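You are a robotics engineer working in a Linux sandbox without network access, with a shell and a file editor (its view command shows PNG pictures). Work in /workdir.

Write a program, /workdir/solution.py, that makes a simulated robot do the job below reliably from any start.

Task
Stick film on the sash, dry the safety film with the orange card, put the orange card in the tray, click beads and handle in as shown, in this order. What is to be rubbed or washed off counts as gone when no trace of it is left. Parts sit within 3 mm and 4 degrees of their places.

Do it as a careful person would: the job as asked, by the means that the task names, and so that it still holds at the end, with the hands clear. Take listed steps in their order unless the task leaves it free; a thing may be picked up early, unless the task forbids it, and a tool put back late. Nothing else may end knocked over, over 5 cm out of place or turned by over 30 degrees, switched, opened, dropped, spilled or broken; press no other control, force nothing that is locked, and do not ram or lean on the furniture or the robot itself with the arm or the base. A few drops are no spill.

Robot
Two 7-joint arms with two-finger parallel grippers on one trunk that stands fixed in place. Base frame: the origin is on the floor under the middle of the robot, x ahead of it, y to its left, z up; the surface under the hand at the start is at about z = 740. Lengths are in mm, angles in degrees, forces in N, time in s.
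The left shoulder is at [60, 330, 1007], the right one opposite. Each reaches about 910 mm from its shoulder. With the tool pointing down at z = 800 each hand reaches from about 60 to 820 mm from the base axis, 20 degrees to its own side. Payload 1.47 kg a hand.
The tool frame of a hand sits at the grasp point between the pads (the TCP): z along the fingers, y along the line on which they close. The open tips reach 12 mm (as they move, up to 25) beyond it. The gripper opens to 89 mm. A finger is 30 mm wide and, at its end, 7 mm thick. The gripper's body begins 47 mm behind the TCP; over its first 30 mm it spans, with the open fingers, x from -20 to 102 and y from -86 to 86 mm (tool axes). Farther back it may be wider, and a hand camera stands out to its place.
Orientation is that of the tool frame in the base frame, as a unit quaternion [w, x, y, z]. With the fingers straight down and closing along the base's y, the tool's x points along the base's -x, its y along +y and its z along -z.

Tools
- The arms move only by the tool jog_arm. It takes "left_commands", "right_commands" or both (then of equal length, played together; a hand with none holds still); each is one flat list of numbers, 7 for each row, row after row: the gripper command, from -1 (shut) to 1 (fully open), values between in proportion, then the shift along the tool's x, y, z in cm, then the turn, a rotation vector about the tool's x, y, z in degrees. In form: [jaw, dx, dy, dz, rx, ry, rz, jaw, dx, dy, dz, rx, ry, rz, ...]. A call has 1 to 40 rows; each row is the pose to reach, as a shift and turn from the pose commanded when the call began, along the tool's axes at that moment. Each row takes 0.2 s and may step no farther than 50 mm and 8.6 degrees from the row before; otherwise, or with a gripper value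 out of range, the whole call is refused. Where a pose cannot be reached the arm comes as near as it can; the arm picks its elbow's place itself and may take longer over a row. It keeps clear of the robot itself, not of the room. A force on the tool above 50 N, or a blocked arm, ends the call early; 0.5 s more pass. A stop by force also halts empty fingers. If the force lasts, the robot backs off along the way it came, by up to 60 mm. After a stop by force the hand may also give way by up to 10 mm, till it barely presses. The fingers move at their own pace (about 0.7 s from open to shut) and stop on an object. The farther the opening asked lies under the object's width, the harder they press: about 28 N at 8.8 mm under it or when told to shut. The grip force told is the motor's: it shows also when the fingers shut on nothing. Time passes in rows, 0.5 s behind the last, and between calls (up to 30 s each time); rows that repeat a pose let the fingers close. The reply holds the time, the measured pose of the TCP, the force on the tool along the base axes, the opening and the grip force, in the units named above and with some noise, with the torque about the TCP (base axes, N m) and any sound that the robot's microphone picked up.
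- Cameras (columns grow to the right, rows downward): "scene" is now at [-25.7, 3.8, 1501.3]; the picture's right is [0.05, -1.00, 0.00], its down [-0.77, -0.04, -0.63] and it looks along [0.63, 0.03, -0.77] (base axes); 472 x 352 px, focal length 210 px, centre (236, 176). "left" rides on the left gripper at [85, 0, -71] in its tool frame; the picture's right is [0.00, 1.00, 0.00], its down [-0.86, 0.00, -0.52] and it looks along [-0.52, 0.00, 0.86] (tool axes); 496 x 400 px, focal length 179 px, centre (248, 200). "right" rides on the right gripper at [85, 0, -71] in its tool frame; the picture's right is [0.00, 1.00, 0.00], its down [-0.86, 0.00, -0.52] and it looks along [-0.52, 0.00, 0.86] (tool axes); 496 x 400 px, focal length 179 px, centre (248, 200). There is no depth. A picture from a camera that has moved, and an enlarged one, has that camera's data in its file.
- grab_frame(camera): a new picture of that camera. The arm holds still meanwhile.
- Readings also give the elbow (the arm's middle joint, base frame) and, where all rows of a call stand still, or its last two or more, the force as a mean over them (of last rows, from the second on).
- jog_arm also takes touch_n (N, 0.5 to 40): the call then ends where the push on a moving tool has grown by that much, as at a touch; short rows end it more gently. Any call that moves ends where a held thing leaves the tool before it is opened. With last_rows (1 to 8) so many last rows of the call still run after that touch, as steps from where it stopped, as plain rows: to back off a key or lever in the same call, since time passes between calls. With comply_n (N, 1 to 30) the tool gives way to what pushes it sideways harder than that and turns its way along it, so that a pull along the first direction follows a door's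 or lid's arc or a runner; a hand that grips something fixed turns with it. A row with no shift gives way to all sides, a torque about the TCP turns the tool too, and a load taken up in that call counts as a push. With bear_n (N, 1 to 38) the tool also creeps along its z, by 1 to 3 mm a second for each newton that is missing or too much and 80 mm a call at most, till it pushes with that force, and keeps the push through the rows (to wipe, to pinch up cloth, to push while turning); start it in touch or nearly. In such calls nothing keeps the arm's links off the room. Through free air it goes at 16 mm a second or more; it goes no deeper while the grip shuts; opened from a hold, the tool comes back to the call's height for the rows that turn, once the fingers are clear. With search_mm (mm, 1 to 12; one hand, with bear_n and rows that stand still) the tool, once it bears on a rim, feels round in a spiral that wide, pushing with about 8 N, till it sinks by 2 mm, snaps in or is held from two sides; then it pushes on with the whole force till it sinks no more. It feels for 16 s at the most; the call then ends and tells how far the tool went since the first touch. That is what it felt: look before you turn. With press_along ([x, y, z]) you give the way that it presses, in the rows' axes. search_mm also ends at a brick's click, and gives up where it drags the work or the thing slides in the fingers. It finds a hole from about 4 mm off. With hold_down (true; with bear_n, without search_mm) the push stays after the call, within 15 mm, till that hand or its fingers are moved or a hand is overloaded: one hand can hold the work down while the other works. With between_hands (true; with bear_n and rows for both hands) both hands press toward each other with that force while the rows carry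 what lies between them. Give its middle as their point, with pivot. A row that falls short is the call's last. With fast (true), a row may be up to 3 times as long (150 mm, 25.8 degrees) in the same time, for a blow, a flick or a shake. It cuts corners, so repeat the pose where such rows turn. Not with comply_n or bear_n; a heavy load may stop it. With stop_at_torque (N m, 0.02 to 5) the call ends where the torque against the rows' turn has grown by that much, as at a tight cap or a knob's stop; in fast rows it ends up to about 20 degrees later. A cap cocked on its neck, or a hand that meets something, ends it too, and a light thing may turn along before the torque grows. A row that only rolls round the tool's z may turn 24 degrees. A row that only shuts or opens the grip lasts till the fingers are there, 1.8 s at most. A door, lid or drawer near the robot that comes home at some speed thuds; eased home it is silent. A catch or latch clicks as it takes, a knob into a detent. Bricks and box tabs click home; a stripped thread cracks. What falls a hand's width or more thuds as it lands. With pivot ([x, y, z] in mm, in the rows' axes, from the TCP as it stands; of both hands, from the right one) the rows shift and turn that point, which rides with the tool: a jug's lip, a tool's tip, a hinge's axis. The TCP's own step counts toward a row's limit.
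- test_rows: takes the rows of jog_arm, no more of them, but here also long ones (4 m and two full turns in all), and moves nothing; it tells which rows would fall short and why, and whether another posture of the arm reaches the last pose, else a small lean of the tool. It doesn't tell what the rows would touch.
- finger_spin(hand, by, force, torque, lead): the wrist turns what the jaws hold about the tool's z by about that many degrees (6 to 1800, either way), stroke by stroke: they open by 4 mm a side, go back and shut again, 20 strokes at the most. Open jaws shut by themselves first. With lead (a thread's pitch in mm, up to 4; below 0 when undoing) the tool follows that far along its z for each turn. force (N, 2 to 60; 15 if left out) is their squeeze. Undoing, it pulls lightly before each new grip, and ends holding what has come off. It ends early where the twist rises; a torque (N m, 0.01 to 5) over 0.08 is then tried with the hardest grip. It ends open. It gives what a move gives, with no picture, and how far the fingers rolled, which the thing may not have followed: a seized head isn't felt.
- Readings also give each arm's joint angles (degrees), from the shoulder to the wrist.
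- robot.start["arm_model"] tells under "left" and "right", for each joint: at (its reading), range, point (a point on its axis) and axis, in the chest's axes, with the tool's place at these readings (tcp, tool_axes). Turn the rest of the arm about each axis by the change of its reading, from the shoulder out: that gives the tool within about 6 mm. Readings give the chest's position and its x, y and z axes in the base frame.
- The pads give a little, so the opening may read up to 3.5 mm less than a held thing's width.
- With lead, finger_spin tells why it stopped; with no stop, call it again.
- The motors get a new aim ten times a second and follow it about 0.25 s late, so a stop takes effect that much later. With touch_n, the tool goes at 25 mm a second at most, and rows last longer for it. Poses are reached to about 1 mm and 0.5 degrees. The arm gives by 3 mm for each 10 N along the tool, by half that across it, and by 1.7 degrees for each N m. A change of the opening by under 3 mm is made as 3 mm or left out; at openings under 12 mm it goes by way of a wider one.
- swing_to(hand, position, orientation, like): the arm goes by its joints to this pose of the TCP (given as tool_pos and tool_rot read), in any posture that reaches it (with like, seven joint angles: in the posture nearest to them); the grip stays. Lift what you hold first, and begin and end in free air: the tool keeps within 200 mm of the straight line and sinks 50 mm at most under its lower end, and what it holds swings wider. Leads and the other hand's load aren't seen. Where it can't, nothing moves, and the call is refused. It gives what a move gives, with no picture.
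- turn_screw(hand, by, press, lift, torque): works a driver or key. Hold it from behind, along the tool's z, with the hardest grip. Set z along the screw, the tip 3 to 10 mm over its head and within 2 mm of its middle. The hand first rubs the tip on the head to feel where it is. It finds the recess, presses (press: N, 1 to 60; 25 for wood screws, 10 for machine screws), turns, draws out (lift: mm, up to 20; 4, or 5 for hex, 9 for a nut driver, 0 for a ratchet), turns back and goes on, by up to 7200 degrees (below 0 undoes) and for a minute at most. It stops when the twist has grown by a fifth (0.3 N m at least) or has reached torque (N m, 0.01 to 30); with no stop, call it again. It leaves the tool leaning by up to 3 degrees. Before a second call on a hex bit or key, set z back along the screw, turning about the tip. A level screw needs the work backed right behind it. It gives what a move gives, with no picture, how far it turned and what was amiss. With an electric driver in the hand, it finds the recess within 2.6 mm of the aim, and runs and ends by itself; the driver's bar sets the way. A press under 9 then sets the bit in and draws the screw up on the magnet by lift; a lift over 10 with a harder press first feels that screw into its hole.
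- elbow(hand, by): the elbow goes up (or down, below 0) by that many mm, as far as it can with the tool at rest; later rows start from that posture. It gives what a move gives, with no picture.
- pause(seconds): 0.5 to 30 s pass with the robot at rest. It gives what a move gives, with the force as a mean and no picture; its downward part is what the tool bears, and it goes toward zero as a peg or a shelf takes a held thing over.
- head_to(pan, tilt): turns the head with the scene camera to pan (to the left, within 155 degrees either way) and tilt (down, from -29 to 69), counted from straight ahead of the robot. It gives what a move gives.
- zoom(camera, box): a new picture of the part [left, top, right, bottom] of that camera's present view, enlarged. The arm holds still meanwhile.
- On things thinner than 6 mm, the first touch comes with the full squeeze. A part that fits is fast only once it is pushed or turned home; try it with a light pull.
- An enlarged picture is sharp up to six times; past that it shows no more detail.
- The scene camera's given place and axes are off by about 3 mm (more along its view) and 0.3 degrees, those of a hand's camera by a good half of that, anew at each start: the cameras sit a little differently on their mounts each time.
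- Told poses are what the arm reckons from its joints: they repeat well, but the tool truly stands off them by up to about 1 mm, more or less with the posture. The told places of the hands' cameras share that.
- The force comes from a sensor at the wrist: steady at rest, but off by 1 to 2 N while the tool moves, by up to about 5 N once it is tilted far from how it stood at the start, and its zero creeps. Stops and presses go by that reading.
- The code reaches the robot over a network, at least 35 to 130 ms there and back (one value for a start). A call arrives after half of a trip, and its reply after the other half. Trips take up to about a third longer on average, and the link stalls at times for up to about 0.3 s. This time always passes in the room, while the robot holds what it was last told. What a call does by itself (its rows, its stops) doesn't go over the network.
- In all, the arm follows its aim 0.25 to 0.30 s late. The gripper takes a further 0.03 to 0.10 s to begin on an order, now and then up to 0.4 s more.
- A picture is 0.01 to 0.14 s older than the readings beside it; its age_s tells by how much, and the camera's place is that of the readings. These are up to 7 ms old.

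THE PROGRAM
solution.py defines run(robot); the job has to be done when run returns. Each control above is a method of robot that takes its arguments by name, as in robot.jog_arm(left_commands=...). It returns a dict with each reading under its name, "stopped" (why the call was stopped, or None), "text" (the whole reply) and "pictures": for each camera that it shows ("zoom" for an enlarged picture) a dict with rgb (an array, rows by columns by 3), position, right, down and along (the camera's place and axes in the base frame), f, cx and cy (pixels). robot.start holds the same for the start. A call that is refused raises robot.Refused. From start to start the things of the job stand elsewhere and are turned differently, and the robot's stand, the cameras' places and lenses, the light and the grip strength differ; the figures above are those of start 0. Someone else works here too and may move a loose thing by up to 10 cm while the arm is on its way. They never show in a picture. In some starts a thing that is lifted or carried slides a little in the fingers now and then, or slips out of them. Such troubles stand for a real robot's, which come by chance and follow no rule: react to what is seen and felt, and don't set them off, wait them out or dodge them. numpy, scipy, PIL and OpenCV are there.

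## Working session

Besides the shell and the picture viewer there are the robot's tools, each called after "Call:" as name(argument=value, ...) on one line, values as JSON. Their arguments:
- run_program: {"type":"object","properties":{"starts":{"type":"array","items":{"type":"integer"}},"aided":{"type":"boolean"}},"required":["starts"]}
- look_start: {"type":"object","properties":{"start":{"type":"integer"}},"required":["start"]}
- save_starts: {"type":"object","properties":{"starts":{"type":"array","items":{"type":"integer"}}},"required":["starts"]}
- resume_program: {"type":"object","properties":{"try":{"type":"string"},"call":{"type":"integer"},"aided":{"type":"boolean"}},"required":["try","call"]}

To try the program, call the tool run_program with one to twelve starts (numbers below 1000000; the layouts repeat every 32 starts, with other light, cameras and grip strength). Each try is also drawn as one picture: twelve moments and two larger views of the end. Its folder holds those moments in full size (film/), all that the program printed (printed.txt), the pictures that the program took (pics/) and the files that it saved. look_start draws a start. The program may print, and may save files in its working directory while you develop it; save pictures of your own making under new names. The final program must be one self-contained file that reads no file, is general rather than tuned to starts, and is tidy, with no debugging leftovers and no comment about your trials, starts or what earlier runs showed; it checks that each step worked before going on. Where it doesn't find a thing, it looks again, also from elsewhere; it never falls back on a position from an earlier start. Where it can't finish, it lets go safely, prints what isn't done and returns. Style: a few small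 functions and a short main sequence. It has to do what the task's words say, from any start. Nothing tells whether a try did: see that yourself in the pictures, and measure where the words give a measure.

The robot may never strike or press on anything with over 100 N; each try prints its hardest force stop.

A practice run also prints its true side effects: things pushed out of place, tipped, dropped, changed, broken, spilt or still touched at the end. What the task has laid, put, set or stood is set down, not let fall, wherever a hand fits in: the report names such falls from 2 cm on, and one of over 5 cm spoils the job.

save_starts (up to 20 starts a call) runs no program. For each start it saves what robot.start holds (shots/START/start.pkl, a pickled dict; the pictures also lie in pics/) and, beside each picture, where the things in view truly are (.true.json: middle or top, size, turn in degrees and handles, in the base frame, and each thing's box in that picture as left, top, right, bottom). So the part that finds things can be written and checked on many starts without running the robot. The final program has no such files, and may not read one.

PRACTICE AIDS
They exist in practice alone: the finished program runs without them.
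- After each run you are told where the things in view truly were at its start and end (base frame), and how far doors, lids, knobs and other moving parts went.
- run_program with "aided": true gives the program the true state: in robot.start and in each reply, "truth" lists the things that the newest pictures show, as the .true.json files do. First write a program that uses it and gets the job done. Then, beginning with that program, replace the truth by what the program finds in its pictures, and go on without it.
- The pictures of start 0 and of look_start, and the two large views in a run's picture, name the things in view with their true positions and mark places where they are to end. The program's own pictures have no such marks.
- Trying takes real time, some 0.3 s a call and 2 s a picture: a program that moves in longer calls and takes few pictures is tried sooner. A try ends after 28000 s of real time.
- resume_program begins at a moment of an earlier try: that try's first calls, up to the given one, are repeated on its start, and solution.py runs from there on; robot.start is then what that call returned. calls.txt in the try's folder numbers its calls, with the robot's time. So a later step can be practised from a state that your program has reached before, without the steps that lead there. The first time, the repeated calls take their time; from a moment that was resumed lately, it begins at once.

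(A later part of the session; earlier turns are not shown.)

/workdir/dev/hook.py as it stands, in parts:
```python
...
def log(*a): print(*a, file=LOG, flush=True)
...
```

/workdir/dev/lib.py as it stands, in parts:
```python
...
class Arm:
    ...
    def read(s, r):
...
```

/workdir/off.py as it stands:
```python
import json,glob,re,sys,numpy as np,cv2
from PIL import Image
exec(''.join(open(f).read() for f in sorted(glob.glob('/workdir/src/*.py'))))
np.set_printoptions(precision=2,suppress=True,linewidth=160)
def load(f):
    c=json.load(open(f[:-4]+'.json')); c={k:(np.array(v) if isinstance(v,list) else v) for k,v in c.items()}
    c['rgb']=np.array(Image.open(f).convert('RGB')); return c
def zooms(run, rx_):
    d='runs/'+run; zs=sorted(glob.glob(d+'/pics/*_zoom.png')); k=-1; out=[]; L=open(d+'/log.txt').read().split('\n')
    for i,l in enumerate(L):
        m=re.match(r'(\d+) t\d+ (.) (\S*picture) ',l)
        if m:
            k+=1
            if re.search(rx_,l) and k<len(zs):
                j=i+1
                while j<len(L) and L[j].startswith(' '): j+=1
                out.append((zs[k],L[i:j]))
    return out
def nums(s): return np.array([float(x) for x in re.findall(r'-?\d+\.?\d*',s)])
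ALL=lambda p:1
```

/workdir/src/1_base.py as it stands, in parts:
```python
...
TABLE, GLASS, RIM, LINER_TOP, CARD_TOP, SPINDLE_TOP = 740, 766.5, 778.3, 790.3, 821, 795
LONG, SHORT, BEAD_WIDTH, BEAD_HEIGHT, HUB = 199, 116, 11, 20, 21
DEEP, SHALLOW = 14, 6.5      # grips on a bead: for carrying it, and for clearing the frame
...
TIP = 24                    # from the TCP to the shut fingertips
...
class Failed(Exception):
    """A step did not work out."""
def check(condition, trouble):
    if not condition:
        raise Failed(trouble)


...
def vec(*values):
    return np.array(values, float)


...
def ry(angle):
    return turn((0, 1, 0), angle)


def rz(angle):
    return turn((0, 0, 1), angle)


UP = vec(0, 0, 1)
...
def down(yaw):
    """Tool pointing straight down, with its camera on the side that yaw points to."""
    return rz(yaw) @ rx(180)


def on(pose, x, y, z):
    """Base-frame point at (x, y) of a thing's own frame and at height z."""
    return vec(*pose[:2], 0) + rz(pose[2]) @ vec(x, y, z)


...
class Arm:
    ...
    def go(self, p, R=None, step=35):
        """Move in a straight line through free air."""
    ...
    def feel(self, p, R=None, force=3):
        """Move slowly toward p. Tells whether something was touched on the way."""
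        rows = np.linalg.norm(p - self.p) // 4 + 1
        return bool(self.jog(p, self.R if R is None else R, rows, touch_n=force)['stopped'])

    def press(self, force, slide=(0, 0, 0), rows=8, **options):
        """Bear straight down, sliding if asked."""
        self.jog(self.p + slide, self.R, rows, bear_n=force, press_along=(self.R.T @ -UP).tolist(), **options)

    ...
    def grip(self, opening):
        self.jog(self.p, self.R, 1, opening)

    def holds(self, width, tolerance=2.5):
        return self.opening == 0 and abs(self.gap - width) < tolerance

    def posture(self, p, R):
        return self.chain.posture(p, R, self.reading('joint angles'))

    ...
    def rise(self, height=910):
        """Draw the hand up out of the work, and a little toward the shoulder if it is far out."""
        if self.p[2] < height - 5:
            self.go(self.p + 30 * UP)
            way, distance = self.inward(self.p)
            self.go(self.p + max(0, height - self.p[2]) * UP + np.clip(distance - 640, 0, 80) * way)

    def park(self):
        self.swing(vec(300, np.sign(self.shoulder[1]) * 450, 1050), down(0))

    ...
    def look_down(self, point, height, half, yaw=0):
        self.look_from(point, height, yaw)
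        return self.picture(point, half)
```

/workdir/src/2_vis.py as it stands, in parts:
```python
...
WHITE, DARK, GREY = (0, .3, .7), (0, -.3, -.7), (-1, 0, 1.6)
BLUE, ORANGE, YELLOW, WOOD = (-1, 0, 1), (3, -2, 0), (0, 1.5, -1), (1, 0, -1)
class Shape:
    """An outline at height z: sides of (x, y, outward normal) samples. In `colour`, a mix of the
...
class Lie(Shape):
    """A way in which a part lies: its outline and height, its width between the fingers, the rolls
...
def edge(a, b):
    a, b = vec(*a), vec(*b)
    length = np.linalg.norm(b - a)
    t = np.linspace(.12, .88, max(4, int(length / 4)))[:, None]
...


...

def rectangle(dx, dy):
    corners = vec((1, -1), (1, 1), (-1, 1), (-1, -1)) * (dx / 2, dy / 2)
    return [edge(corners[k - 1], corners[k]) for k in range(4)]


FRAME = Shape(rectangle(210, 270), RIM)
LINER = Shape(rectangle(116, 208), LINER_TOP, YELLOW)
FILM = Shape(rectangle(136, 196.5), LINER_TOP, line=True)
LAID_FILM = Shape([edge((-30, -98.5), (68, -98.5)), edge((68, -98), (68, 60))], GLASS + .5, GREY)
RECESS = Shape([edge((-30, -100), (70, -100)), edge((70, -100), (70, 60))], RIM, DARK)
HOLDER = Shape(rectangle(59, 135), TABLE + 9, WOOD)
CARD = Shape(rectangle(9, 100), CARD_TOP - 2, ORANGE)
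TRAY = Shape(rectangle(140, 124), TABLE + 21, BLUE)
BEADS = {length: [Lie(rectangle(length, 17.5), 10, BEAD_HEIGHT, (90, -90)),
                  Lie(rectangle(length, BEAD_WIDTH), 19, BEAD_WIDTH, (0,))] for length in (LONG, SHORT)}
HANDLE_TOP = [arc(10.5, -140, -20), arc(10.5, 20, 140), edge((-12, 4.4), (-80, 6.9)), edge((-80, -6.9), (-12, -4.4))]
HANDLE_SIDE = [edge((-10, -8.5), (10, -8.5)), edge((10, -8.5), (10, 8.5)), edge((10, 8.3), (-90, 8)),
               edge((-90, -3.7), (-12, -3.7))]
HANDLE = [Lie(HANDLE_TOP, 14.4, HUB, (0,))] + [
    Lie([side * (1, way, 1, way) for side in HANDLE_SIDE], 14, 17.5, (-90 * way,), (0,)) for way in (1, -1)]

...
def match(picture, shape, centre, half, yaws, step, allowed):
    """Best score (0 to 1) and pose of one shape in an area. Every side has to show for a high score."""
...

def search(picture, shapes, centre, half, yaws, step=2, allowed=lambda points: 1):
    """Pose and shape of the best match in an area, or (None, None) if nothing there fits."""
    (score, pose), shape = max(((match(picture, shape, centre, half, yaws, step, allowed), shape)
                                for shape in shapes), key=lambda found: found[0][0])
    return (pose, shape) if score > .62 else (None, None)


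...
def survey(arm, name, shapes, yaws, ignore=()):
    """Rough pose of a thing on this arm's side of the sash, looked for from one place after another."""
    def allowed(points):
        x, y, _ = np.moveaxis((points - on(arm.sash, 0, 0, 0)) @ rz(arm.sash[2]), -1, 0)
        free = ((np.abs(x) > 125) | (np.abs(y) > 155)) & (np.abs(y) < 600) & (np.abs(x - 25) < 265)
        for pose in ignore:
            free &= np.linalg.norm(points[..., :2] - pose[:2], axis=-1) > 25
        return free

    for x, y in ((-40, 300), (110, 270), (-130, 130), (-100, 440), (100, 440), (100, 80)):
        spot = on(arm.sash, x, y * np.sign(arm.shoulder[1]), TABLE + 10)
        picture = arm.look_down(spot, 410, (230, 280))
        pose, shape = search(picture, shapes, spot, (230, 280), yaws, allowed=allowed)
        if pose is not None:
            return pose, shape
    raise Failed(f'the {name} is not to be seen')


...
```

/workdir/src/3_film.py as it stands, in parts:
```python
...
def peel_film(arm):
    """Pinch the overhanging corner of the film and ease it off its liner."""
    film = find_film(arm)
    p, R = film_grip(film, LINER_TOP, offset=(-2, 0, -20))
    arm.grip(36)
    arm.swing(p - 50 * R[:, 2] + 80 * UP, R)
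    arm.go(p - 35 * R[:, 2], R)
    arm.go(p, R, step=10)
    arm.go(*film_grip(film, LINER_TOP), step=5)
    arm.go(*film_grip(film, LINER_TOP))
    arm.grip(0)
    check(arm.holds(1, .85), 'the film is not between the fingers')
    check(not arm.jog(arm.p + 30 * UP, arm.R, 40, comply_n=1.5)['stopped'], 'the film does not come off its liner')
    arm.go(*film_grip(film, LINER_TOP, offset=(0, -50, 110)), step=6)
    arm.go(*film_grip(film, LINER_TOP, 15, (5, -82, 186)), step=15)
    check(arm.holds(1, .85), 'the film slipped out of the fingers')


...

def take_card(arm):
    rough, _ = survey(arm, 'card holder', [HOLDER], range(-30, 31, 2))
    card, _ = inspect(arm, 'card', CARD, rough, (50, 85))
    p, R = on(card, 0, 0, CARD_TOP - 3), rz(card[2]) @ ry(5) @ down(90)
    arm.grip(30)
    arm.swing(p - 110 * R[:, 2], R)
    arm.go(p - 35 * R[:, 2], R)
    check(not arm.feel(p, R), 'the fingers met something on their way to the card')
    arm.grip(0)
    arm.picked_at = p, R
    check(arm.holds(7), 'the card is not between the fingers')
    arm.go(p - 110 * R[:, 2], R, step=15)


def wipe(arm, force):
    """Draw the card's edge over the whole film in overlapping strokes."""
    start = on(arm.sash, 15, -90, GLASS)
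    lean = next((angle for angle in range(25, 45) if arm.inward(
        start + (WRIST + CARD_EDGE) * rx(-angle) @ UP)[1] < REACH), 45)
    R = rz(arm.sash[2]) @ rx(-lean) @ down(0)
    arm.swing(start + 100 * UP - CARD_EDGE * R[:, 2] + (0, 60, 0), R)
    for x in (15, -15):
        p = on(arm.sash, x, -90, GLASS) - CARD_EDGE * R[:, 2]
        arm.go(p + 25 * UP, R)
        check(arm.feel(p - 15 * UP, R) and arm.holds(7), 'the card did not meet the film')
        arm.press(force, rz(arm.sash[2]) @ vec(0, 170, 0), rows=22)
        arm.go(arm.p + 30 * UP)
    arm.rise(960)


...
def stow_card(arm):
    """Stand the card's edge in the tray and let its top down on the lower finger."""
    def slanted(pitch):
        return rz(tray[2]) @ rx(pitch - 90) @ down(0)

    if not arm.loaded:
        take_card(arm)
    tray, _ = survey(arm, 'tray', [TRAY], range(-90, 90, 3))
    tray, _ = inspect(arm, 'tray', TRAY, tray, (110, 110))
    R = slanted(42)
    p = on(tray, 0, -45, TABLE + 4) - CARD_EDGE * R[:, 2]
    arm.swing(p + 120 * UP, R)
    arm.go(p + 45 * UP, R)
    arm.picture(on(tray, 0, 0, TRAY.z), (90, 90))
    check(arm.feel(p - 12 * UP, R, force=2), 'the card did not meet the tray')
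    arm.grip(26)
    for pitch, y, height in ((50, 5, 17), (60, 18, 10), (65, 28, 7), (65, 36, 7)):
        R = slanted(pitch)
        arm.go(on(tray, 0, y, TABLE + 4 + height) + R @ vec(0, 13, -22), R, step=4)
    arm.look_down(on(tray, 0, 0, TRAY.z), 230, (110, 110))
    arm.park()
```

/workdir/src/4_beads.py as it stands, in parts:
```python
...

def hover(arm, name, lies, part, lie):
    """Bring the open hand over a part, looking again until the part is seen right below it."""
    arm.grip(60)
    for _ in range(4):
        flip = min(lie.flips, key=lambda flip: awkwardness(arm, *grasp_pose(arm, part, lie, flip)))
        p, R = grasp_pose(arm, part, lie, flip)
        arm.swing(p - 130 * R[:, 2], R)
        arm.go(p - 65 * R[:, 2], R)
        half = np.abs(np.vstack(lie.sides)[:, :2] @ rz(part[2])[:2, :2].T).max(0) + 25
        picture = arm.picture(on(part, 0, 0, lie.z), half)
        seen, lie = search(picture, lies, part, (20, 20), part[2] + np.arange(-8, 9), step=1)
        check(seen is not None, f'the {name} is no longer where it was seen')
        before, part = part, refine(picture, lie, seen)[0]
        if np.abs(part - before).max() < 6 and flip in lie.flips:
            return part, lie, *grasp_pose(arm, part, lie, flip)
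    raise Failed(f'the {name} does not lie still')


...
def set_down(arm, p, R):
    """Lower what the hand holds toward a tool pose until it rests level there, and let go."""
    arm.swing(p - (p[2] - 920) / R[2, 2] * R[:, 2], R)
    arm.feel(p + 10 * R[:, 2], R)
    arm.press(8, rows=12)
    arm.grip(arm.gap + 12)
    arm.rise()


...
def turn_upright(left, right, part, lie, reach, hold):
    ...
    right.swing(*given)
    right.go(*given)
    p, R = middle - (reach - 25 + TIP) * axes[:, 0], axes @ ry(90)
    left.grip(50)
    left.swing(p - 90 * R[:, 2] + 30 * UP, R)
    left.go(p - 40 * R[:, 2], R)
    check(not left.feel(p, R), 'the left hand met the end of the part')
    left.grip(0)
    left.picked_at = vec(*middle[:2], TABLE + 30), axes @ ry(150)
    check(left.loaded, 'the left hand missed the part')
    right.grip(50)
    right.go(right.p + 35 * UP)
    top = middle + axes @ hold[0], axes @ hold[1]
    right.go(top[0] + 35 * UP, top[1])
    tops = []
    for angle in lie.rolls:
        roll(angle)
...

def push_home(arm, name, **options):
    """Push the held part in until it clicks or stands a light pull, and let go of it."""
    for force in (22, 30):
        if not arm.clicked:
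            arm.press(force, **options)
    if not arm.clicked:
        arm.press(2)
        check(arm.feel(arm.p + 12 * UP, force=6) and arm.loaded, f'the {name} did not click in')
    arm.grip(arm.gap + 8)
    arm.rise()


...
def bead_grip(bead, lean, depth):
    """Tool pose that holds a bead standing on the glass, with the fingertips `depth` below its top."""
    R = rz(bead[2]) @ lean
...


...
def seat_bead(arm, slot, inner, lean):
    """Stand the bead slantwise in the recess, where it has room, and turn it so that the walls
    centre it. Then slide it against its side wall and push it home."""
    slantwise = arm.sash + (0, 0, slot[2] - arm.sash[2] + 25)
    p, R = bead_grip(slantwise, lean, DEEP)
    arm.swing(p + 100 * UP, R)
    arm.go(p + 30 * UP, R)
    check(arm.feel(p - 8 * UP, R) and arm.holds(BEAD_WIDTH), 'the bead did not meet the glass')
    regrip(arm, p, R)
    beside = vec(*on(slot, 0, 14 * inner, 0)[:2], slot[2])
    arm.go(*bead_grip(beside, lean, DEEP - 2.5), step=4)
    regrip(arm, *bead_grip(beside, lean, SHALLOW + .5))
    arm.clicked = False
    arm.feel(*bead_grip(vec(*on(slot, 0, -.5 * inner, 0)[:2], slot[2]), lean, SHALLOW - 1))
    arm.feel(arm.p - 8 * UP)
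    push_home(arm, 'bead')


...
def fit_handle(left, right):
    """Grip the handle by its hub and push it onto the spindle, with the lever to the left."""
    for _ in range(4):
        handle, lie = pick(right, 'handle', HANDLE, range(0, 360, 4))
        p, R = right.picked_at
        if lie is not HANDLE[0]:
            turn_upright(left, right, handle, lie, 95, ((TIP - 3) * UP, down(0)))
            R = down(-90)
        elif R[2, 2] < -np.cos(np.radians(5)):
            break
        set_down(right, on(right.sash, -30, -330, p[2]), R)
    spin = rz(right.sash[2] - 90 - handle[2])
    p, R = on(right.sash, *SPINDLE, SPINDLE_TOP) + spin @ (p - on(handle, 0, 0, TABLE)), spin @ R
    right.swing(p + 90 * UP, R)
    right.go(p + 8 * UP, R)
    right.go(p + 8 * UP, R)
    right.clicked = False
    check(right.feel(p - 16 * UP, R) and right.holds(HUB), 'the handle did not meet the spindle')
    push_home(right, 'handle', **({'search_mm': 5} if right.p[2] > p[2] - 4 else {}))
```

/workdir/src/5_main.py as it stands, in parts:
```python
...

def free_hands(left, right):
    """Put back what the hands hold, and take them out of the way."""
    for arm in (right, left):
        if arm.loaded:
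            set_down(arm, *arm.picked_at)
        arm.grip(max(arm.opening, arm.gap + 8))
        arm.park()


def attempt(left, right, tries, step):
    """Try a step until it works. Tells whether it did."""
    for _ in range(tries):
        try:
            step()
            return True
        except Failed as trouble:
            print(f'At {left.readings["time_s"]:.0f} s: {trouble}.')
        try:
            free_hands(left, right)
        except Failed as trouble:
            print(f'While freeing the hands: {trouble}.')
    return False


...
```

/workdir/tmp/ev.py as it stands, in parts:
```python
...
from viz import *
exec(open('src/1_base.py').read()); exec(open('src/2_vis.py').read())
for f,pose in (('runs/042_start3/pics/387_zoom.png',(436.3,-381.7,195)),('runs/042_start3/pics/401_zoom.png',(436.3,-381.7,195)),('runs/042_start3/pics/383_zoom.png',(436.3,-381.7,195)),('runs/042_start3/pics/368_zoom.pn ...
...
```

View /workdir/tmp/m.png

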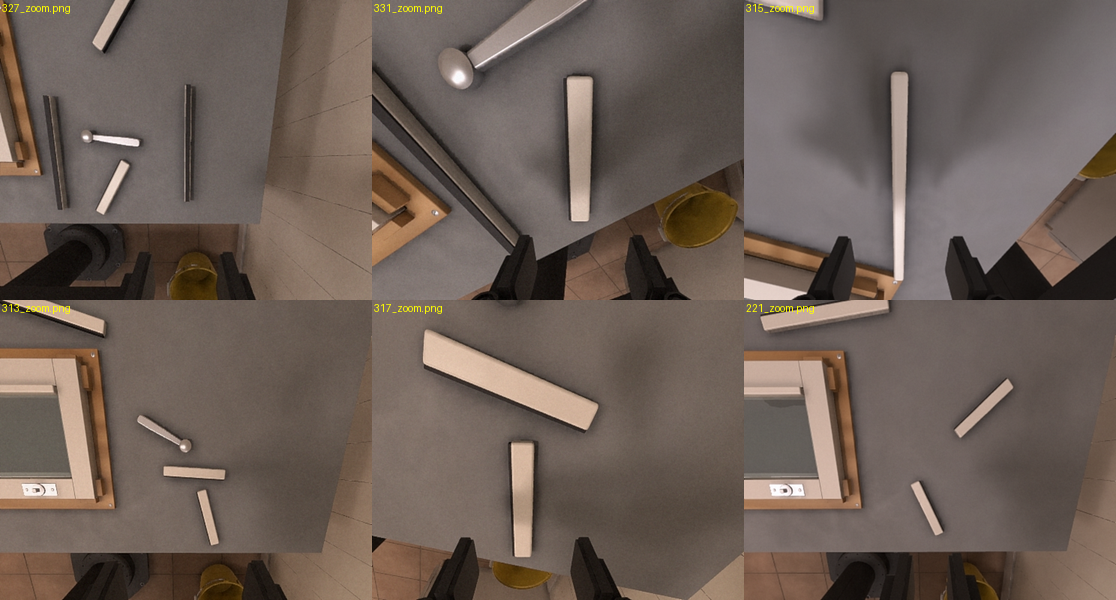

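```bash
cd /workdir && cp -r src tmp/src_ctx5 && python3 - <<'E'
import re
def sub(f,a,b):
    s=open(f).read(); assert s.count(a)==1,(f,a,s.count(a)); open(f,'w').write(s.replace(a,b))
f='src/2_vis.py'
sub(f,'''def rectangle(dx, dy):
    corners = vec((1, -1), (1, 1), (-1, 1), (-1, -1)) * (dx / 2, dy / 2)
    return [edge(corners[k - 1], corners[k]) for k in range(4)]
''','''def rectangle(dx, dy):
    corners = vec((1, -1), (1, 1), (-1, 1), (-1, -1)) * (dx / 2, dy / 2)
    return [edge(corners[k - 1], corners[k]) for k in range(4)]


def bar(length, width):
    """A long rectangle whose halves count as sides of their own, so that a shorter thing does not fit it."""
    right, far, left, near = rectangle(length, width)
    return [far, near, *np.array_split(right, 3), *np.array_split(left, 3)]
''')
sub(f,'''BEADS = {length: [Lie(rectangle(length, 17.5), 10, BEAD_HEIGHT, (90, -90)),
                  Lie(rectangle(length, BEAD_WIDTH), 19, BEAD_WIDTH, (0,))] for length in (LONG, SHORT)}''',
'''BEADS = {length: [Lie(bar(length, 17.5), 10, BEAD_HEIGHT, (90, -90)),
                  Lie(bar(length, BEAD_WIDTH), 19, BEAD_WIDTH, (0,)),
                  Lie(bar(length, BEAD_WIDTH), 19, BEAD_WIDTH, (180,), colour=DARK)] for length in (LONG, SHORT)}''')
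E
cat > t1.py <<'E'
from off import *
from multiprocessing import Pool
import time
jobs=[]
for run in sorted(x.split('/')[1] for x in glob.glob('runs/04[3-5]*')):
    seen=set()
    for f,ls in zooms(run,'survey|hover/picture'):
        sc=[(float(l.split()[1]),nums(l)[1:4],l.split()[-1]) for l in ls if 'match' in l]
        kind=re.search('survey|hover',ls[0]).group(0)
        if len(sc)==2 and max(s[0] for s in sc)>.55:
            b=max(sc,key=lambda s:s[0]); key=(kind,*np.round(b[1]/10))
            if key not in seen: seen.add(key); jobs.append((run,f,kind,b))
def work(j):
    run,f,kind,b=j; a=load(f); out=[]
    for L in (LONG,SHORT):
        out.append([round(float(match(a,s,b[1],(16,16),b[1][2]+np.arange(-4,5,2),2 if kind=='survey' else 1,ALL)[0]),2) for s in BEADS[L]])
    return run[4:],f[-12:-9],kind,b[0],b[2],out
R=Pool(8).map(work,jobs)
for k in ('survey','hover'):
    r=[x for x in R if x[2]==k]
    print(k,len(r),'median',np.median([np.max(x[5]) for x in r]),'dark max',max(max(x[5][0][2],x[5][1][2]) for x in r))
    for x in r:
        if np.max(x[5])<.78 or x[3]<.72: print('  ',*x)
a=load('runs/044_start42/pics/327_zoom.png'); t=time.time()
for L in (LONG,SHORT):
  for s in BEADS[L]: print(L,match(a,s,(500,-400),(230,280),range(0,180,2),2,ALL),time.time()-t)
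E
nproc; python3 t1.py
```

```text
2
survey 74 median 0.85 dark max 0.67
   start8 221 survey 0.67 750 [[0.5, 0.31, 0.45], [0.34, 0.25, 0.28]]
   start34 352 survey 0.62 759 [[0.49, 0.66, 0.42], [0.36, 0.44, 0.36]]
   start36 250 survey 0.6 750 [[0.25, 0.19, 0.24], [0.29, 0.22, 0.27]]
   start36 378 survey 0.62 759 [[0.51, 0.58, 0.42], [0.41, 0.46, 0.37]]
   start39 299 survey 0.6 750 [[0.32, 0.29, 0.37], [0.3, 0.26, 0.33]]
   start39 312 survey 0.6 750 [[0.35, 0.29, 0.28], [0.29, 0.23, 0.33]]
   start39 319 survey 0.58 750 [[0.29, 0.24, 0.2], [0.3, 0.29, 0.26]]
   start39 335 survey 0.57 750 [[0.24, 0.17, 0.27], [0.3, 0.27, 0.16]]
   start42 294 survey 0.58 750 [[0.51, 0.4, 0.34], [0.89, 0.63, 0.49]]
   start42 307 survey 0.56 759 [[0.26, 0.28, 0.23], [0.26, 0.34, 0.2]]
   start42 327 survey 0.67 750 [[0.37, 0.25, 0.19], [0.38, 0.34, 0.25]]
   start44 231 survey 0.75 750 [[0.75, 0.5, 0.49], [0.39, 0.34, 0.32]]
   start44 347 survey 0.61 759 [[0.54, 0.66, 0.44], [0.43, 0.42, 0.35]]
   start45 299 survey 0.65 750 [[0.58, 0.45, 0.36], [0.86, 0.69, 0.45]]
   start45 354 survey 0.64 750 [[0.59, 0.47, 0.41], [0.87, 0.69, 0.47]]
   start46 339 survey 0.56 759 [[0.26, 0.27, 0.25], [0.29, 0.29, 0.24]]
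   start46 356 survey 0.58 759 [[0.59, 0.58, 0.46], [0.45, 0.42, 0.38]]
   start47 399 survey 0.61 750 [[0.16, 0.12, 0.31], [0.72, 0.36, 0.26]]
   start47 413 survey 0.57 750 [[0.26, 0.14, 0.22], [0.6, 0.29, 0.3]]
hover 57 median 0.89 dark max 0.6
   start5 168 hover 0.89 750 [[0.71, 0.26, 0.46], [0.41, 0.21, 0.45]]
   start5 227 hover 0.9 750 [[0.69, 0.41, 0.51], [0.46, 0.32, 0.31]]
   start34 171 hover 0.9 750 [[0.59, 0.21, 0.46], [0.37, 0.2, 0.34]]
   start34 240 hover 0.87 750 [[0.48, 0.24, 0.46], [0.41, 0.23, 0.32]]
   start36 168 hover 0.88 750 [[0.65, 0.33, 0.45], [0.37, 0.24, 0.33]]
   start36 186 hover 0.88 750 [[0.75, 0.27, 0.41], [0.35, 0.21, 0.36]]
   start38 170 hover 0.89 750 [[0.53, 0.27, 0.44], [0.37, 0.22, 0.39]]
   start38 189 hover 0.92 750 [[0.43, 0.38, 0.4], [0.38, 0.26, 0.36]]
   start38 315 hover 0.76 759 [[0.1, 0.69, 0.5], [0.13, 0.37, 0.31]]
   start40 252 hover 0.89 750 [[0.71, 0.23, 0.41], [0.4, 0.22, 0.31]]
   start40 269 hover 0.9 750 [[0.72, 0.25, 0.52], [0.42, 0.27, 0.3]]
   start42 169 hover 0.9 750 [[0.45, 0.39, 0.43], [0.39, 0.26, 0.42]]
   start42 234 hover 0.87 750 [[0.45, 0.4, 0.47], [0.34, 0.21, 0.42]]
   start44 176 hover 0.87 750 [[0.61, 0.23, 0.46], [0.37, 0.22, 0.39]]
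   start44 235 hover 0.86 750 [[0.39, 0.27, 0.41], [0.38, 0.19, 0.35]]
   start47 169 hover 0.91 750 [[0.5, 0.26, 0.45], [0.4, 0.22, 0.33]]
   start47 224 hover 0.87 750 [[0.45, 0.38, 0.43], [0.4, 0.27, 0.34]]
199 (np.float32(0.5789808), array([ 440., -448.,  148.])) 0.3110666275024414
199 (np.float32(0.45359927), array([ 560., -310.,    0.])) 0.6244893074035645
199 (np.float32(0.7448821), array([ 492., -348.,  176.])) 0.9210476875305176
116 (np.float32(0.8941351), array([ 436., -446.,  148.])) 1.117713212966919
116 (np.float32(0.71204084), array([ 436., -448.,  148.])) 1.3129498958587646
116 (np.float32(0.57150567), array([ 436., -464.,  150.])) 1.517953634262085
```

```bash
cd /workdir && cp tmp/src_ctx5/2_vis.py src/2_vis.py && cat > ed.py <<'E'
def sub(f,a,b):
    f='/workdir/src/'+f; s=open(f).read(); assert s.count(a)==1,(f,a,s.count(a)); open(f,'w').write(s.replace(a,b))
E
python3 - <<'E'
from ed import sub
sub('2_vis.py','''                  Lie(rectangle(length, BEAD_WIDTH), 19, BEAD_WIDTH, (0,))] for length in (LONG, SHORT)}''',
'''                  Lie(rectangle(length, BEAD_WIDTH), 19, BEAD_WIDTH, (0,)),
                  Lie(rectangle(length, BEAD_WIDTH), 19, BEAD_WIDTH, (180,), colour=DARK)] for length in (LONG, SHORT)}''')
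E
cat > t1.py <<'E'
from off import *
from multiprocessing import Pool
jobs=[]
for run in sorted(x.split('/')[1] for x in glob.glob('runs/04[45]*')):
    sash=nums([l for l in open(f'runs/{run}/log.txt') if 'refine' in l][0])[:3]
    seen=set()
    for f,ls in zooms(run,'survey'):
        if sum('match' in l for l in ls)==2:
            p=nums(re.search(r'\[.*?\]',ls[0]).group(0)); key=tuple(np.round(p/30))
            if key not in seen: seen.add(key); jobs.append((run,f,sash))
def work(j):
    run,f,sash=j; a=load(f)
    def allowed(points):
        x, y, _ = np.moveaxis((points - on(sash, 0, 0, 0)) @ rz(sash[2]), -1, 0)
        return ((np.abs(x) > 125) | (np.abs(y) > 155)) & (np.abs(y) < 600) & (np.abs(x - 25) < 265)
    o=[match(a,BEADS[L][2],a['position'][:2],(230,280),range(0,180,2),2,allowed) for L in (LONG,SHORT)]
    return run[4:],f[-12:-9],[(round(float(s),2),(p-(*sash[:2],0)).round().tolist()) for s,p in o]
R=Pool(2).map(work,jobs)
for x in sorted(R,key=lambda x:-max(x[2][0][0],x[2][1][0]))[:14]: print(*x)
a=load('runs/044_start42/pics/331_zoom.png')
E
python3 t1.py
```

```text
start39 305 [(0.66, [-48.0, -431.0, 66.0]), (0.83, [44.0, -189.0, 178.0])]
start44 310 [(0.81, [201.0, -353.0, 170.0]), (0.65, [-47.0, -225.0, 16.0])]
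start39 308 [(0.62, [103.0, -294.0, 114.0]), (0.79, [51.0, -190.0, 178.0])]
start39 312 [(0.77, [103.0, -299.0, 114.0]), (0.62, [-63.0, -253.0, 178.0])]
start39 299 [(0.76, [-52.0, -430.0, 66.0]), (0.63, [54.0, -186.0, 0.0])]
start43 298 [(0.74, [-8.0, -378.0, 112.0]), (0.55, [180.0, -220.0, 90.0])]
start34 318 [(0.72, [177.0, -136.0, 74.0]), (0.52, [283.0, 24.0, 70.0])]
start39 163 [(0.59, [92.0, -307.0, 116.0]), (0.72, [46.0, -187.0, 178.0])]
start43 305 [(0.71, [-5.0, -377.0, 112.0]), (0.68, [-59.0, -225.0, 170.0])]
start42 303 [(0.7, [-97.0, -199.0, 176.0]), (0.54, [-153.0, -313.0, 152.0])]
start46 322 [(0.69, [162.0, -274.0, 92.0]), (0.62, [-128.0, -60.0, 86.0])]
start44 307 [(0.42, [-27.0, -170.0, 2.0]), (0.67, [-59.0, -226.0, 12.0])]
start36 312 [(0.66, [-180.0, -289.0, 100.0]), (0.6, [-20.0, -287.0, 178.0])]
start38 165 [(0.57, [-34.0, -255.0, 162.0]), (0.66, [152.0, -141.0, 86.0])]
```

```bash
cd /workdir && python3 - <<'E'
from ed import sub
f='1_base.py'
sub(f,'''    def posture(self, p, R):
        return self.chain''','''    def take(self, name, width):
        """Shut the fingers on a thing, and open them again if what they meet is not that wide."""
        opening = self.opening
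        self.grip(0)
        if not self.holds(width):
            self.grip(opening)
            raise Failed(f'the {name} is not between the fingers')

    def posture(self, p, R):
        return self.chain''')
sub(f,'''LONG, SHORT, BEAD_WIDTH, BEAD_HEIGHT, HUB = 199, 116, 11, 20, 21''','''LONG, SHORT, BEAD_WIDTH, BEAD_HEIGHT, HUB, CARD_WIDTH = 199, 116, 11, 20, 21, 7.5''')
f='2_vis.py'
sub(f,'''TRAY = Shape(''','''LAID_CARD = Shape(rectangle(100, 72), TABLE + 8, ORANGE)
TRAY = Shape(''')
sub(f,'''HANDLE = [Lie(HANDLE_TOP, 14.4, HUB, (0,))] + [
    Lie([side * (1, way, 1, way) for side in HANDLE_SIDE], 14, 17.5, (-90 * way,), (0,)) for way in (1, -1)]''',
'''SOCKET = [side * (1, 1, -1, -1) for side in rectangle(7, 7)]
HANDLE = [Lie(HANDLE_TOP, 14.4, HUB, (0,)), Lie(HANDLE_TOP + SOCKET, 15, HUB, (180,), (0,))] + [
    Lie([side * (1, way, 1, way) for side in HANDLE_SIDE], 14, 17.5, (-90 * way,), (0,)) for way in (1, -1)]''')
sub(f,'''def search(picture, shapes, centre, half, yaws, step=2, allowed=lambda points: 1):
    """Pose and shape of the best match in an area, or (None, None) if nothing there fits."""
    (score, pose), shape = max(((match(picture, shape, centre, half, yaws, step, allowed), shape)
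                                for shape in shapes), key=lambda found: found[0][0])
    return (pose, shape) if score > .62 else (None, None)''',
'''def search(picture, shapes, centre, half, yaws, step=2, least=.62, allowed=lambda points: 1):
    """Pose and shape of the best match in an area, or (None, None) if nothing there fits.
    Of two shapes that fit alike, the one with more sides wins."""
    (score, pose), shape = max(((match(picture, shape, centre, half, yaws, step, allowed), shape) for shape in shapes),
                               key=lambda found: found[0][0] + .03 * len(found[1].sides))
    return (pose, shape) if score > least else (None, None)''')
sub(f,'''    """Rough pose of a thing on this arm's side of the sash, looked for from one place after another."""''',
'''    """Rough pose of a thing on this arm's side of the sash, looked for from one place after another.
    Faint matches and dark shapes, which shadows may mimic, count only in a second round."""''')
sub(f,'''    for x, y in ((-40, 300), (110, 270), (-130, 130), (-100, 440), (100, 440), (100, 80)):
        spot = on(arm.sash, x, y * np.sign(arm.shoulder[1]), TABLE + 10)
        picture = arm.look_down(spot, 410, (230, 280))
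        pose, shape = search(picture, shapes, spot, (230, 280), yaws, allowed=allowed)
        if pose is not None:
            return pose, shape
''','''    for wanted, least in (([shape for shape in shapes if shape.colour != DARK], .7), (shapes, .62)):
        for x, y in ((-40, 300), (110, 270), (-130, 130), (-100, 440), (100, 440), (100, 80)):
            spot = on(arm.sash, x, y * np.sign(arm.shoulder[1]), TABLE + 10)
            picture = arm.look_down(spot, 410, (230, 280))
            pose, shape = search(picture, wanted, spot, (230, 280), yaws, least=least, allowed=allowed)
            if pose is not None:
                return pose, shape
''')
f='3_film.py'
sub(f,'''    arm.grip(0)
    arm.picked_at = p, R
    check(arm.holds(7), 'the card is not between the fingers')
''','''    arm.take('card', CARD_WIDTH)
    arm.picked_at = p, R
''')
sub(f,'''def take_card(arm):
    rough''','''def take_card(arm):
    if arm.holds(CARD_WIDTH):
        return
    rough''')
sub(f,"arm.holds(7), 'the card did not meet the film'","arm.holds(CARD_WIDTH), 'the card did not meet the film'")
sub(f,'''    if not arm.loaded:
        take_card(arm)
    tray''','''    take_card(arm)
    tray''')
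sub(f,'''    arm.picture(on(tray, 0, 0, TRAY.z), (90, 90))
''','''    seen, _ = search(arm.picture(on(tray, 0, 0, TRAY.z), (90, 90)), [TRAY], tray, (20, 20), tray[2] + np.arange(-8, 9))
    check(seen is not None and np.abs(seen - tray).max() < 7.5, 'the tray is no longer where it was seen')
''')
sub(f,'''    arm.look_down(on(tray, 0, 0, TRAY.z), 230, (110, 110))
''','''    picture = arm.look_down(on(tray, 0, 0, TRAY.z), 230, (110, 110))
    card, _ = search(picture, [LAID_CARD], tray, (35, 35), range(0, 180, 3))
    check(card is not None, 'the card does not lie in the tray')
''')
f='4_beads.py'
sub(f,'''    """Bring the open hand over a part, looking again until the part is seen right below it."""''',
'''    """Bring the open hand over a part, looking again until the part is seen right below it.
    Gives its pose, its lie and the tool pose that grips it, or None if it is not there."""''')
sub(f,'''def hover(arm, name, lies, part, lie):''','''def hover(arm, lies, part, lie):''')
sub(f,'''        check(seen is not None, f'the {name} is no longer where it was seen')
        before''','''        if seen is None:
            break
        before''')
sub(f,'''    raise Failed(f'the {name} does not lie still')
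''','''    return None
''')
sub(f,'''    for _ in range(4):
        part, lie, p, R = hover(arm, name, lies, *survey(arm, name, lies, yaws))
''','''    empty = []
    for _ in range(6):
        part, lie = survey(arm, name, lies, yaws, empty)
        found = hover(arm, lies, part, lie)
        if found is None:
            empty.append(part)
            continue
        part, lie, p, R = found
''')
sub(f,'''        arm.grip(0)
        arm.picked_at = arm.p, arm.R
        check(arm.holds(lie.width), f'the {name} is not between the fingers')
''','''        arm.take(name, lie.width)
        arm.picked_at = arm.p, arm.R
''')
sub(f,"arm.press(8, rows=12)","arm.press(14, rows=16)")
sub(f,"axes @ ry(150)","axes @ ry(125)")
sub(f,'''def push_home(arm, name, **options):
    """Push the held part in until it clicks or stands a light pull, and let go of it."""
    for force in (22, 30):
        if not arm.clicked:
            arm.press(force, **options)
    if not arm.clicked:
        arm.press(2)
        check(arm.feel(arm.p + 12 * UP, force=6) and arm.loaded, f'the {name} did not click in')
    arm.grip(arm.gap + 8)
    arm.rise()
''','''def push_home(arm, **options):
    """Push the held part in. If it clicks or stands a light pull, let go of it and tell so."""
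    for force in (26, 34):
        if not arm.clicked:
            arm.press(force, **options)
    if not arm.clicked:
        arm.press(2)
        if not (arm.feel(arm.p + 12 * UP, force=6) and arm.loaded):
            return False
    arm.grip(arm.gap + 8)
    arm.rise()
    return True
''')
sub(f,'''    arm.grip(0)
    check(arm.holds(BEAD_WIDTH), 'the bead is not between the fingers')
''','''    arm.take('bead', BEAD_WIDTH)
''')
sub(f,'''    arm.feel(*bead_grip(vec(*on(slot, 0, -.5 * inner, 0)[:2], slot[2]), lean, SHALLOW - 1))
    arm.feel(arm.p - 8 * UP)
    push_home(arm, 'bead')
''','''    for beyond in (2.5, 5):
        arm.feel(*bead_grip(vec(*on(slot, 0, -beyond * inner, 0)[:2], slot[2]), lean, SHALLOW - 1), force=3 * beyond)
        arm.feel(arm.p - 8 * UP)
        if push_home(arm):
            return
        arm.go(*bead_grip(beside, lean, SHALLOW - 1), step=4)
    raise Failed('the bead did not click in')
''')
sub(f,"((TIP - 3) * UP, down(0))","((TIP - 6) * UP, down(0))")
sub(f,'''    push_home(right, 'handle', **({'search_mm': 5} if right.p[2] > p[2] - 4 else {}))''',
'''    check(push_home(right, **({'search_mm': 5} if right.p[2] > p[2] - 4 else {})), 'the handle did not click in')''')
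f='5_main.py'
sub(f,'''def free_hands(left, right):
    """Put back what the hands hold, and take them out of the way."""
    for arm in (right, left):
        if arm.loaded:
            set_down(arm, *arm.picked_at)
        arm.grip(max(arm.opening, arm.gap + 8))
        arm.park()
''','''def free_hands(arms):
    """Put back what the hands hold, and take them out of the way."""
    for arm in arms:
        try:
            if arm.loaded:
                set_down(arm, *arm.picked_at)
            arm.grip(max(arm.opening, arm.gap + 8))
            arm.park()
        except Failed as trouble:
            print(f'While freeing the {arm.hand} hand: {trouble}.')
''')
sub(f,'''    """Try a step until it works. Tells whether it did."""''','''    """Try a step until it works, and tell whether it did. Between tries only the card is kept in hand."""''')
sub(f,'''        try:
            free_hands(left, right)
        except Failed as trouble:
            print(f'While freeing the hands: {trouble}.')
    return False''','''        free_hands([right] if left.holds(CARD_WIDTH, 1.5) else [right, left])
    free_hands([right, left])
    return False''')
E
./build.sh dev; grep -n "holds(" src/*.py
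```

```text
src/1_base.py:184:    def holds(self, width, tolerance=2.5):
src/1_base.py:191:        if not self.holds(width):
src/3_film.py:27:    check(arm.holds(1, .85), 'the film is not between the fingers')
src/3_film.py:31:    check(arm.holds(1, .85), 'the film slipped out of the fingers')
src/3_film.py:102:    if arm.holds(CARD_WIDTH):
src/3_film.py:126:        check(arm.feel(p - 15 * UP, R) and arm.holds(CARD_WIDTH), 'the card did not meet the film')
src/4_beads.py:186:    check(arm.feel(p - 8 * UP, R) and arm.holds(BEAD_WIDTH), 'the bead did not meet the glass')
src/4_beads.py:231:    check(right.feel(p - 16 * UP, R) and right.holds(HUB), 'the handle did not meet the spindle')
src/5_main.py:32:        free_hands([right] if left.holds(CARD_WIDTH, 1.5) else [right, left])
```

Call:
run_program(starts=[64,65,66,67,68,69,70,71], aided=true)

```text
start 64: the program ran to its end; ended at 649 s after 414 calls; force stops 0; side effects: none; picture: runs/046_start64/film.png
truly, at the start (base frame, mm): safety film middle [644.0, 210.0, 790.0], turned -90.0 degrees; orange card middle [463.0, 135.0, 785.0], turned -90.0 degrees; tray top [512.0, 312.0, 744.0], turned -102.0 degrees; long bead middle [778.0, -457.0, 745.0], turned -91.0 degrees; short bead middle [423.0, -88.0, 745.0], turned -173.0 degrees; long bead middle [735.0, -358.0, 745.0], turned -88.0 degrees; short bead middle [438.0, -338.0, 745.0], turned 168.0 degrees; sash handle middle [617.0, -383.0, 749.0], turned 42.0 degrees; drip tray middle [512.0, 312.0, 751.0], turned -102.0 degrees; small sash middle [590.0, -100.0, 773.0], turned -90.0 degrees
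truly, at the end (base frame, mm): safety film middle [590.0, -102.0, 767.0], turned -90.0 degrees; orange card middle [507.0, 289.0, 747.0], turned 168.0 degrees; tray top [512.0, 311.0, 744.0], turned -102.0 degrees; long bead middle [525.0, -100.0, 777.0], turned 90.0 degrees; short bead middle [590.0, -195.0, 777.0], turned -90.0 degrees; long bead middle [654.0, -100.0, 777.0], turned 90.0 degrees; short bead middle [590.0, -6.0, 777.0], turned 90.0 degrees; sash handle middle [501.0, -98.0, 794.0], turned -90.0 degrees; drip tray middle [512.0, 311.0, 751.0], turned -102.0 degrees
At 391 s: stopped (right hand): the held thing left the tool; the commanded pose is now the measured one.
At 500 s: stopped (right hand): the held thing left the tool; the commanded pose is now the measured one.
Done.

start 65: the program ran to its end; ended at 653 s after 425 calls; force stops 0; side effects: none; picture: runs/046_start65/film.png
truly, at the start (base frame, mm): safety film middle [644.0, 210.0, 790.0], turned -90.0 degrees; orange card middle [463.0, 135.0, 785.0], turned -90.0 degrees; tray top [458.0, 302.0, 744.0], turned -87.0 degrees; long bead middle [491.0, -311.0, 745.0], turned -4.0 degrees; short bead middle [538.0, -455.0, 745.0], turned -3.0 degrees; long bead middle [738.0, -444.0, 750.0], turned -94.0 degrees; short bead middle [439.0, -118.0, 745.0], turned -1.0 degrees; sash handle middle [788.0, -418.0, 749.0], turned 104.0 degrees; drip tray middle [458.0, 302.0, 751.0], turned -87.0 degrees; small sash middle [590.0, -100.0, 773.0], turned -90.0 degrees
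truly, at the end (base frame, mm): safety film middle [589.0, -101.0, 767.0], turned -90.0 degrees; orange card middle [457.0, 279.0, 747.0], turned -177.0 degrees; tray top [458.0, 302.0, 744.0], turned -87.0 degrees; long bead middle [526.0, -100.0, 777.0], turned -90.0 degrees; short bead middle [590.0, -6.0, 777.0], turned -90.0 degrees; long bead middle [655.0, -100.0, 777.0], turned 90.0 degrees; short bead middle [591.0, -194.0, 777.0], turned -90.0 degrees; sash handle middle [503.0, -98.0, 794.0], turned -91.0 degrees; drip tray middle [458.0, 302.0, 751.0], turned -87.0 degrees
At 548 s: stopped (right hand): the held thing left the tool; the commanded pose is now the measured one.
Done.

start 66: the program ran to its end; ended at 574 s after 368 calls; force stops 0; side effects: none; picture: runs/046_start66/film.png
truly, at the start (base frame, mm): safety film middle [644.0, 310.0, 790.0], turned -90.0 degrees; orange card middle [463.0, 235.0, 785.0], turned -90.0 degrees; tray top [513.0, 432.0, 744.0], turned -101.0 degrees; long bead middle [665.0, -368.0, 745.0], turned -114.0 degrees; short bead middle [452.0, -220.0, 745.0], turned 71.0 degrees; long bead middle [767.0, -136.0, 745.0], turned -106.0 degrees; short bead middle [428.0, -57.0, 745.0], turned -170.0 degrees; sash handle middle [483.0, -343.0, 749.0], turned -128.0 degrees; drip tray middle [513.0, 432.0, 751.0], turned -101.0 degrees; small sash middle [590.0, 0.0, 773.0], turned -90.0 degrees
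truly, at the end (base frame, mm): safety film middle [591.0, -2.0, 767.0], turned -90.0 degrees; orange card middle [506.0, 409.0, 747.0], turned 169.0 degrees; tray top [513.0, 432.0, 744.0], turned -101.0 degrees; long bead middle [654.0, 0.0, 777.0], turned 90.0 degrees; short bead middle [590.0, -95.0, 777.0], turned 90.0 degrees; long bead middle [525.0, 0.0, 777.0], turned 90.0 degrees; short bead middle [590.0, 94.0, 777.0], turned 90.0 degrees; sash handle middle [501.0, 2.0, 794.0], turned -90.0 degrees; drip tray middle [513.0, 432.0, 751.0], turned -101.0 degrees
Done.

start 67: the program ran to its end; ended at 595 s after 388 calls; force stops 0; side effects: none; picture: runs/046_start67/film.png
truly, at the start (base frame, mm): safety film middle [594.0, 160.0, 790.0], turned -90.0 degrees; orange card middle [413.0, 85.0, 785.0], turned -90.0 degrees; tray top [434.0, 233.0, 744.0], turned -89.0 degrees; long bead middle [592.0, -570.0, 745.0], turned 17.0 degrees; short bead middle [380.0, -224.0, 745.0], turned 164.0 degrees; long bead middle [678.0, -411.0, 745.0], turned 67.0 degrees; short bead middle [590.0, -411.0, 745.0], turned 8.0 degrees; sash handle middle [497.0, -393.0, 749.0], turned -44.0 degrees; drip tray middle [434.0, 233.0, 751.0], turned -89.0 degrees; small sash middle [540.0, -150.0, 773.0], turned -90.0 degrees
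truly, at the end (base frame, mm): safety film middle [539.0, -152.0, 767.0], turned -90.0 degrees; orange card middle [432.0, 209.0, 747.0], turned -179.0 degrees; tray top [434.0, 233.0, 744.0], turned -89.0 degrees; long bead middle [604.0, -150.0, 777.0], turned -90.0 degrees; short bead middle [540.0, -244.0, 777.0], turned 90.0 degrees; long bead middle [475.0, -150.0, 777.0], turned -90.0 degrees; short bead middle [539.0, -58.0, 779.0], turned -90.0 degrees; sash handle middle [451.0, -148.0, 794.0], turned -90.0 degrees; drip tray middle [434.0, 233.0, 751.0], turned -89.0 degrees
At 222 s: the fingers met nothing.
Done.

start 68: the program ran to its end; ended at 735 s after 458 calls; force stops 0; side effects: none; picture: runs/046_start68/film.png
truly, at the start (base frame, mm): safety film middle [644.0, 260.0, 790.0], turned -90.0 degrees; orange card middle [463.0, 185.0, 785.0], turned -90.0 degrees; tray top [508.0, 372.0, 744.0], turned -115.0 degrees; long bead middle [442.0, -283.0, 745.0], turned 100.0 degrees; short bead middle [421.0, -57.0, 745.0], turned 6.0 degrees; long bead middle [756.0, -291.0, 745.0], turned 71.0 degrees; short bead middle [577.0, -354.0, 745.0], turned 85.0 degrees; sash handle middle [598.0, -428.0, 749.0], turned -153.0 degrees; small sash middle [590.0, -50.0, 773.0], turned -90.0 degrees
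truly, at the end (base frame, mm): safety film middle [590.0, -51.0, 767.0], turned -89.0 degrees; orange card middle [500.0, 349.0, 747.0], turned 156.0 degrees; tray top [508.0, 371.0, 744.0], turned -115.0 degrees; long bead middle [654.0, -50.0, 777.0], turned -90.0 degrees; short bead middle [590.0, -144.0, 777.0], turned -90.0 degrees; long bead middle [526.0, -50.0, 777.0], turned 90.0 degrees; short bead middle [590.0, 44.0, 779.0], turned 90.0 degrees; sash handle middle [502.0, -48.0, 794.0], turned -90.0 degrees; drip tray middle [508.0, 371.0, 751.0], turned -115.0 degrees
At 414 s: the bead did not click in.
Done.

start 69: the program ran to its end; ended at 553 s after 367 calls; force stops 0; side effects: none; picture: runs/046_start69/film.png
truly, at the start (base frame, mm): safety film middle [594.0, 260.0, 790.0], turned -90.0 degrees; orange card middle [413.0, 185.0, 785.0], turned -90.0 degrees; tray top [455.0, 372.0, 744.0], turned -56.0 degrees; long bead middle [480.0, -505.0, 745.0], turned -166.0 degrees; short bead middle [395.0, -396.0, 745.0], turned 136.0 degrees; long bead middle [758.0, -383.0, 745.0], turned -26.0 degrees; short bead middle [533.0, -356.0, 745.0], turned 79.0 degrees; sash handle middle [625.0, -327.0, 749.0], turned -94.0 degrees; small sash middle [540.0, -50.0, 773.0], turned -90.0 degrees; drip tray middle [455.0, 372.0, 751.0], turned -56.0 degrees
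truly, at the end (base frame, mm): safety film middle [541.0, -51.0, 767.0], turned -90.0 degrees; orange card middle [469.0, 353.0, 747.0], turned -145.0 degrees; tray top [455.0, 372.0, 744.0], turned -56.0 degrees; long bead middle [605.0, -50.0, 777.0], turned 90.0 degrees; short bead middle [540.0, -144.0, 777.0], turned 90.0 degrees; long bead middle [476.0, -50.0, 777.0], turned -90.0 degrees; short bead middle [540.0, 44.0, 777.0], turned 90.0 degrees; sash handle middle [452.0, -48.0, 794.0], turned -90.0 degrees; drip tray middle [455.0, 372.0, 751.0], turned -56.0 degrees
Done.

start 70: the program ran to its end; ended at 587 s after 392 calls; force stops 0; side effects: none; picture: runs/046_start70/film.png
truly, at the start (base frame, mm): safety film middle [644.0, 310.0, 790.0], turned -90.0 degrees; orange card middle [463.0, 235.0, 785.0], turned -90.0 degrees; tray top [524.0, 433.0, 744.0], turned -85.0 degrees; long bead middle [557.0, -244.0, 745.0], turned 159.0 degrees; short bead middle [626.0, -431.0, 745.0], turned 71.0 degrees; long bead middle [698.0, -353.0, 745.0], turned -170.0 degrees; short bead middle [759.0, -135.0, 745.0], turned 174.0 degrees; sash handle middle [437.0, 2.0, 749.0], turned -76.0 degrees; small sash middle [590.0, 0.0, 773.0], turned -90.0 degrees; drip tray middle [524.0, 433.0, 751.0], turned -85.0 degrees
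truly, at the end (base frame, mm): safety film middle [590.0, 0.0, 767.0], turned -89.0 degrees; orange card middle [525.0, 410.0, 747.0], turned -174.0 degrees; tray top [524.0, 433.0, 744.0], turned -85.0 degrees; long bead middle [654.0, 1.0, 777.0], turned 90.0 degrees; short bead middle [590.0, 94.0, 777.0], turned 90.0 degrees; long bead middle [526.0, 0.0, 777.0], turned 90.0 degrees; short bead middle [590.0, -94.0, 777.0], turned 90.0 degrees; sash handle middle [501.0, 3.0, 794.0], turned -90.0 degrees; drip tray middle [524.0, 433.0, 751.0], turned -85.0 degrees
Done.

start 71: the program ran to its end; ended at 121 s after 73 calls; force stops 0; side effects: none; picture: runs/046_start71/film.png
truly, at the start (base frame, mm): safety film middle [594.0, 210.0, 790.0], turned -90.0 degrees; orange card middle [413.0, 135.0, 785.0], turned -90.0 degrees; tray top [410.0, 277.0, 744.0], turned -96.0 degrees; long bead middle [643.0, -398.0, 745.0], turned 114.0 degrees; short bead middle [472.0, -369.0, 745.0], turned 89.0 degrees; long bead middle [486.0, -530.0, 745.0], turned 65.0 degrees; short bead middle [588.0, -273.0, 745.0], turned -93.0 degrees; sash handle middle [787.0, -368.0, 749.0], turned 175.0 degrees; small sash middle [540.0, -100.0, 773.0], turned -90.0 degrees; drip tray middle [410.0, 277.0, 751.0], turned -96.0 degrees; sash leaflet middle [823.0, -90.0, 873.0], turned -91.0 degrees
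truly, at the end (base frame, mm): safety film middle [538.0, -101.0, 767.0], turned -90.0 degrees; orange card middle [413.0, 135.0, 785.0], turned -90.0 degrees; tray top [410.0, 277.0, 744.0], turned -96.0 degrees; long bead middle [643.0, -398.0, 745.0], turned 114.0 degrees; short bead middle [472.0, -369.0, 745.0], turned 89.0 degrees; long bead middle [486.0, -530.0, 745.0], turned 65.0 degrees; short bead middle [588.0, -273.0, 745.0], turned -93.0 degrees; sash handle middle [787.0, -368.0, 749.0], turned 175.0 degrees; drip tray middle [410.0, 277.0, 751.0], turned -96.0 degrees
At 104 s: swing_to was refused: it found no way there; nothing moved.
Not done: laying the film, sticking the film, drying the film, putting the card in the tray, the far long bead, the near long bead, the left short bead, the right short bead, the handle
```

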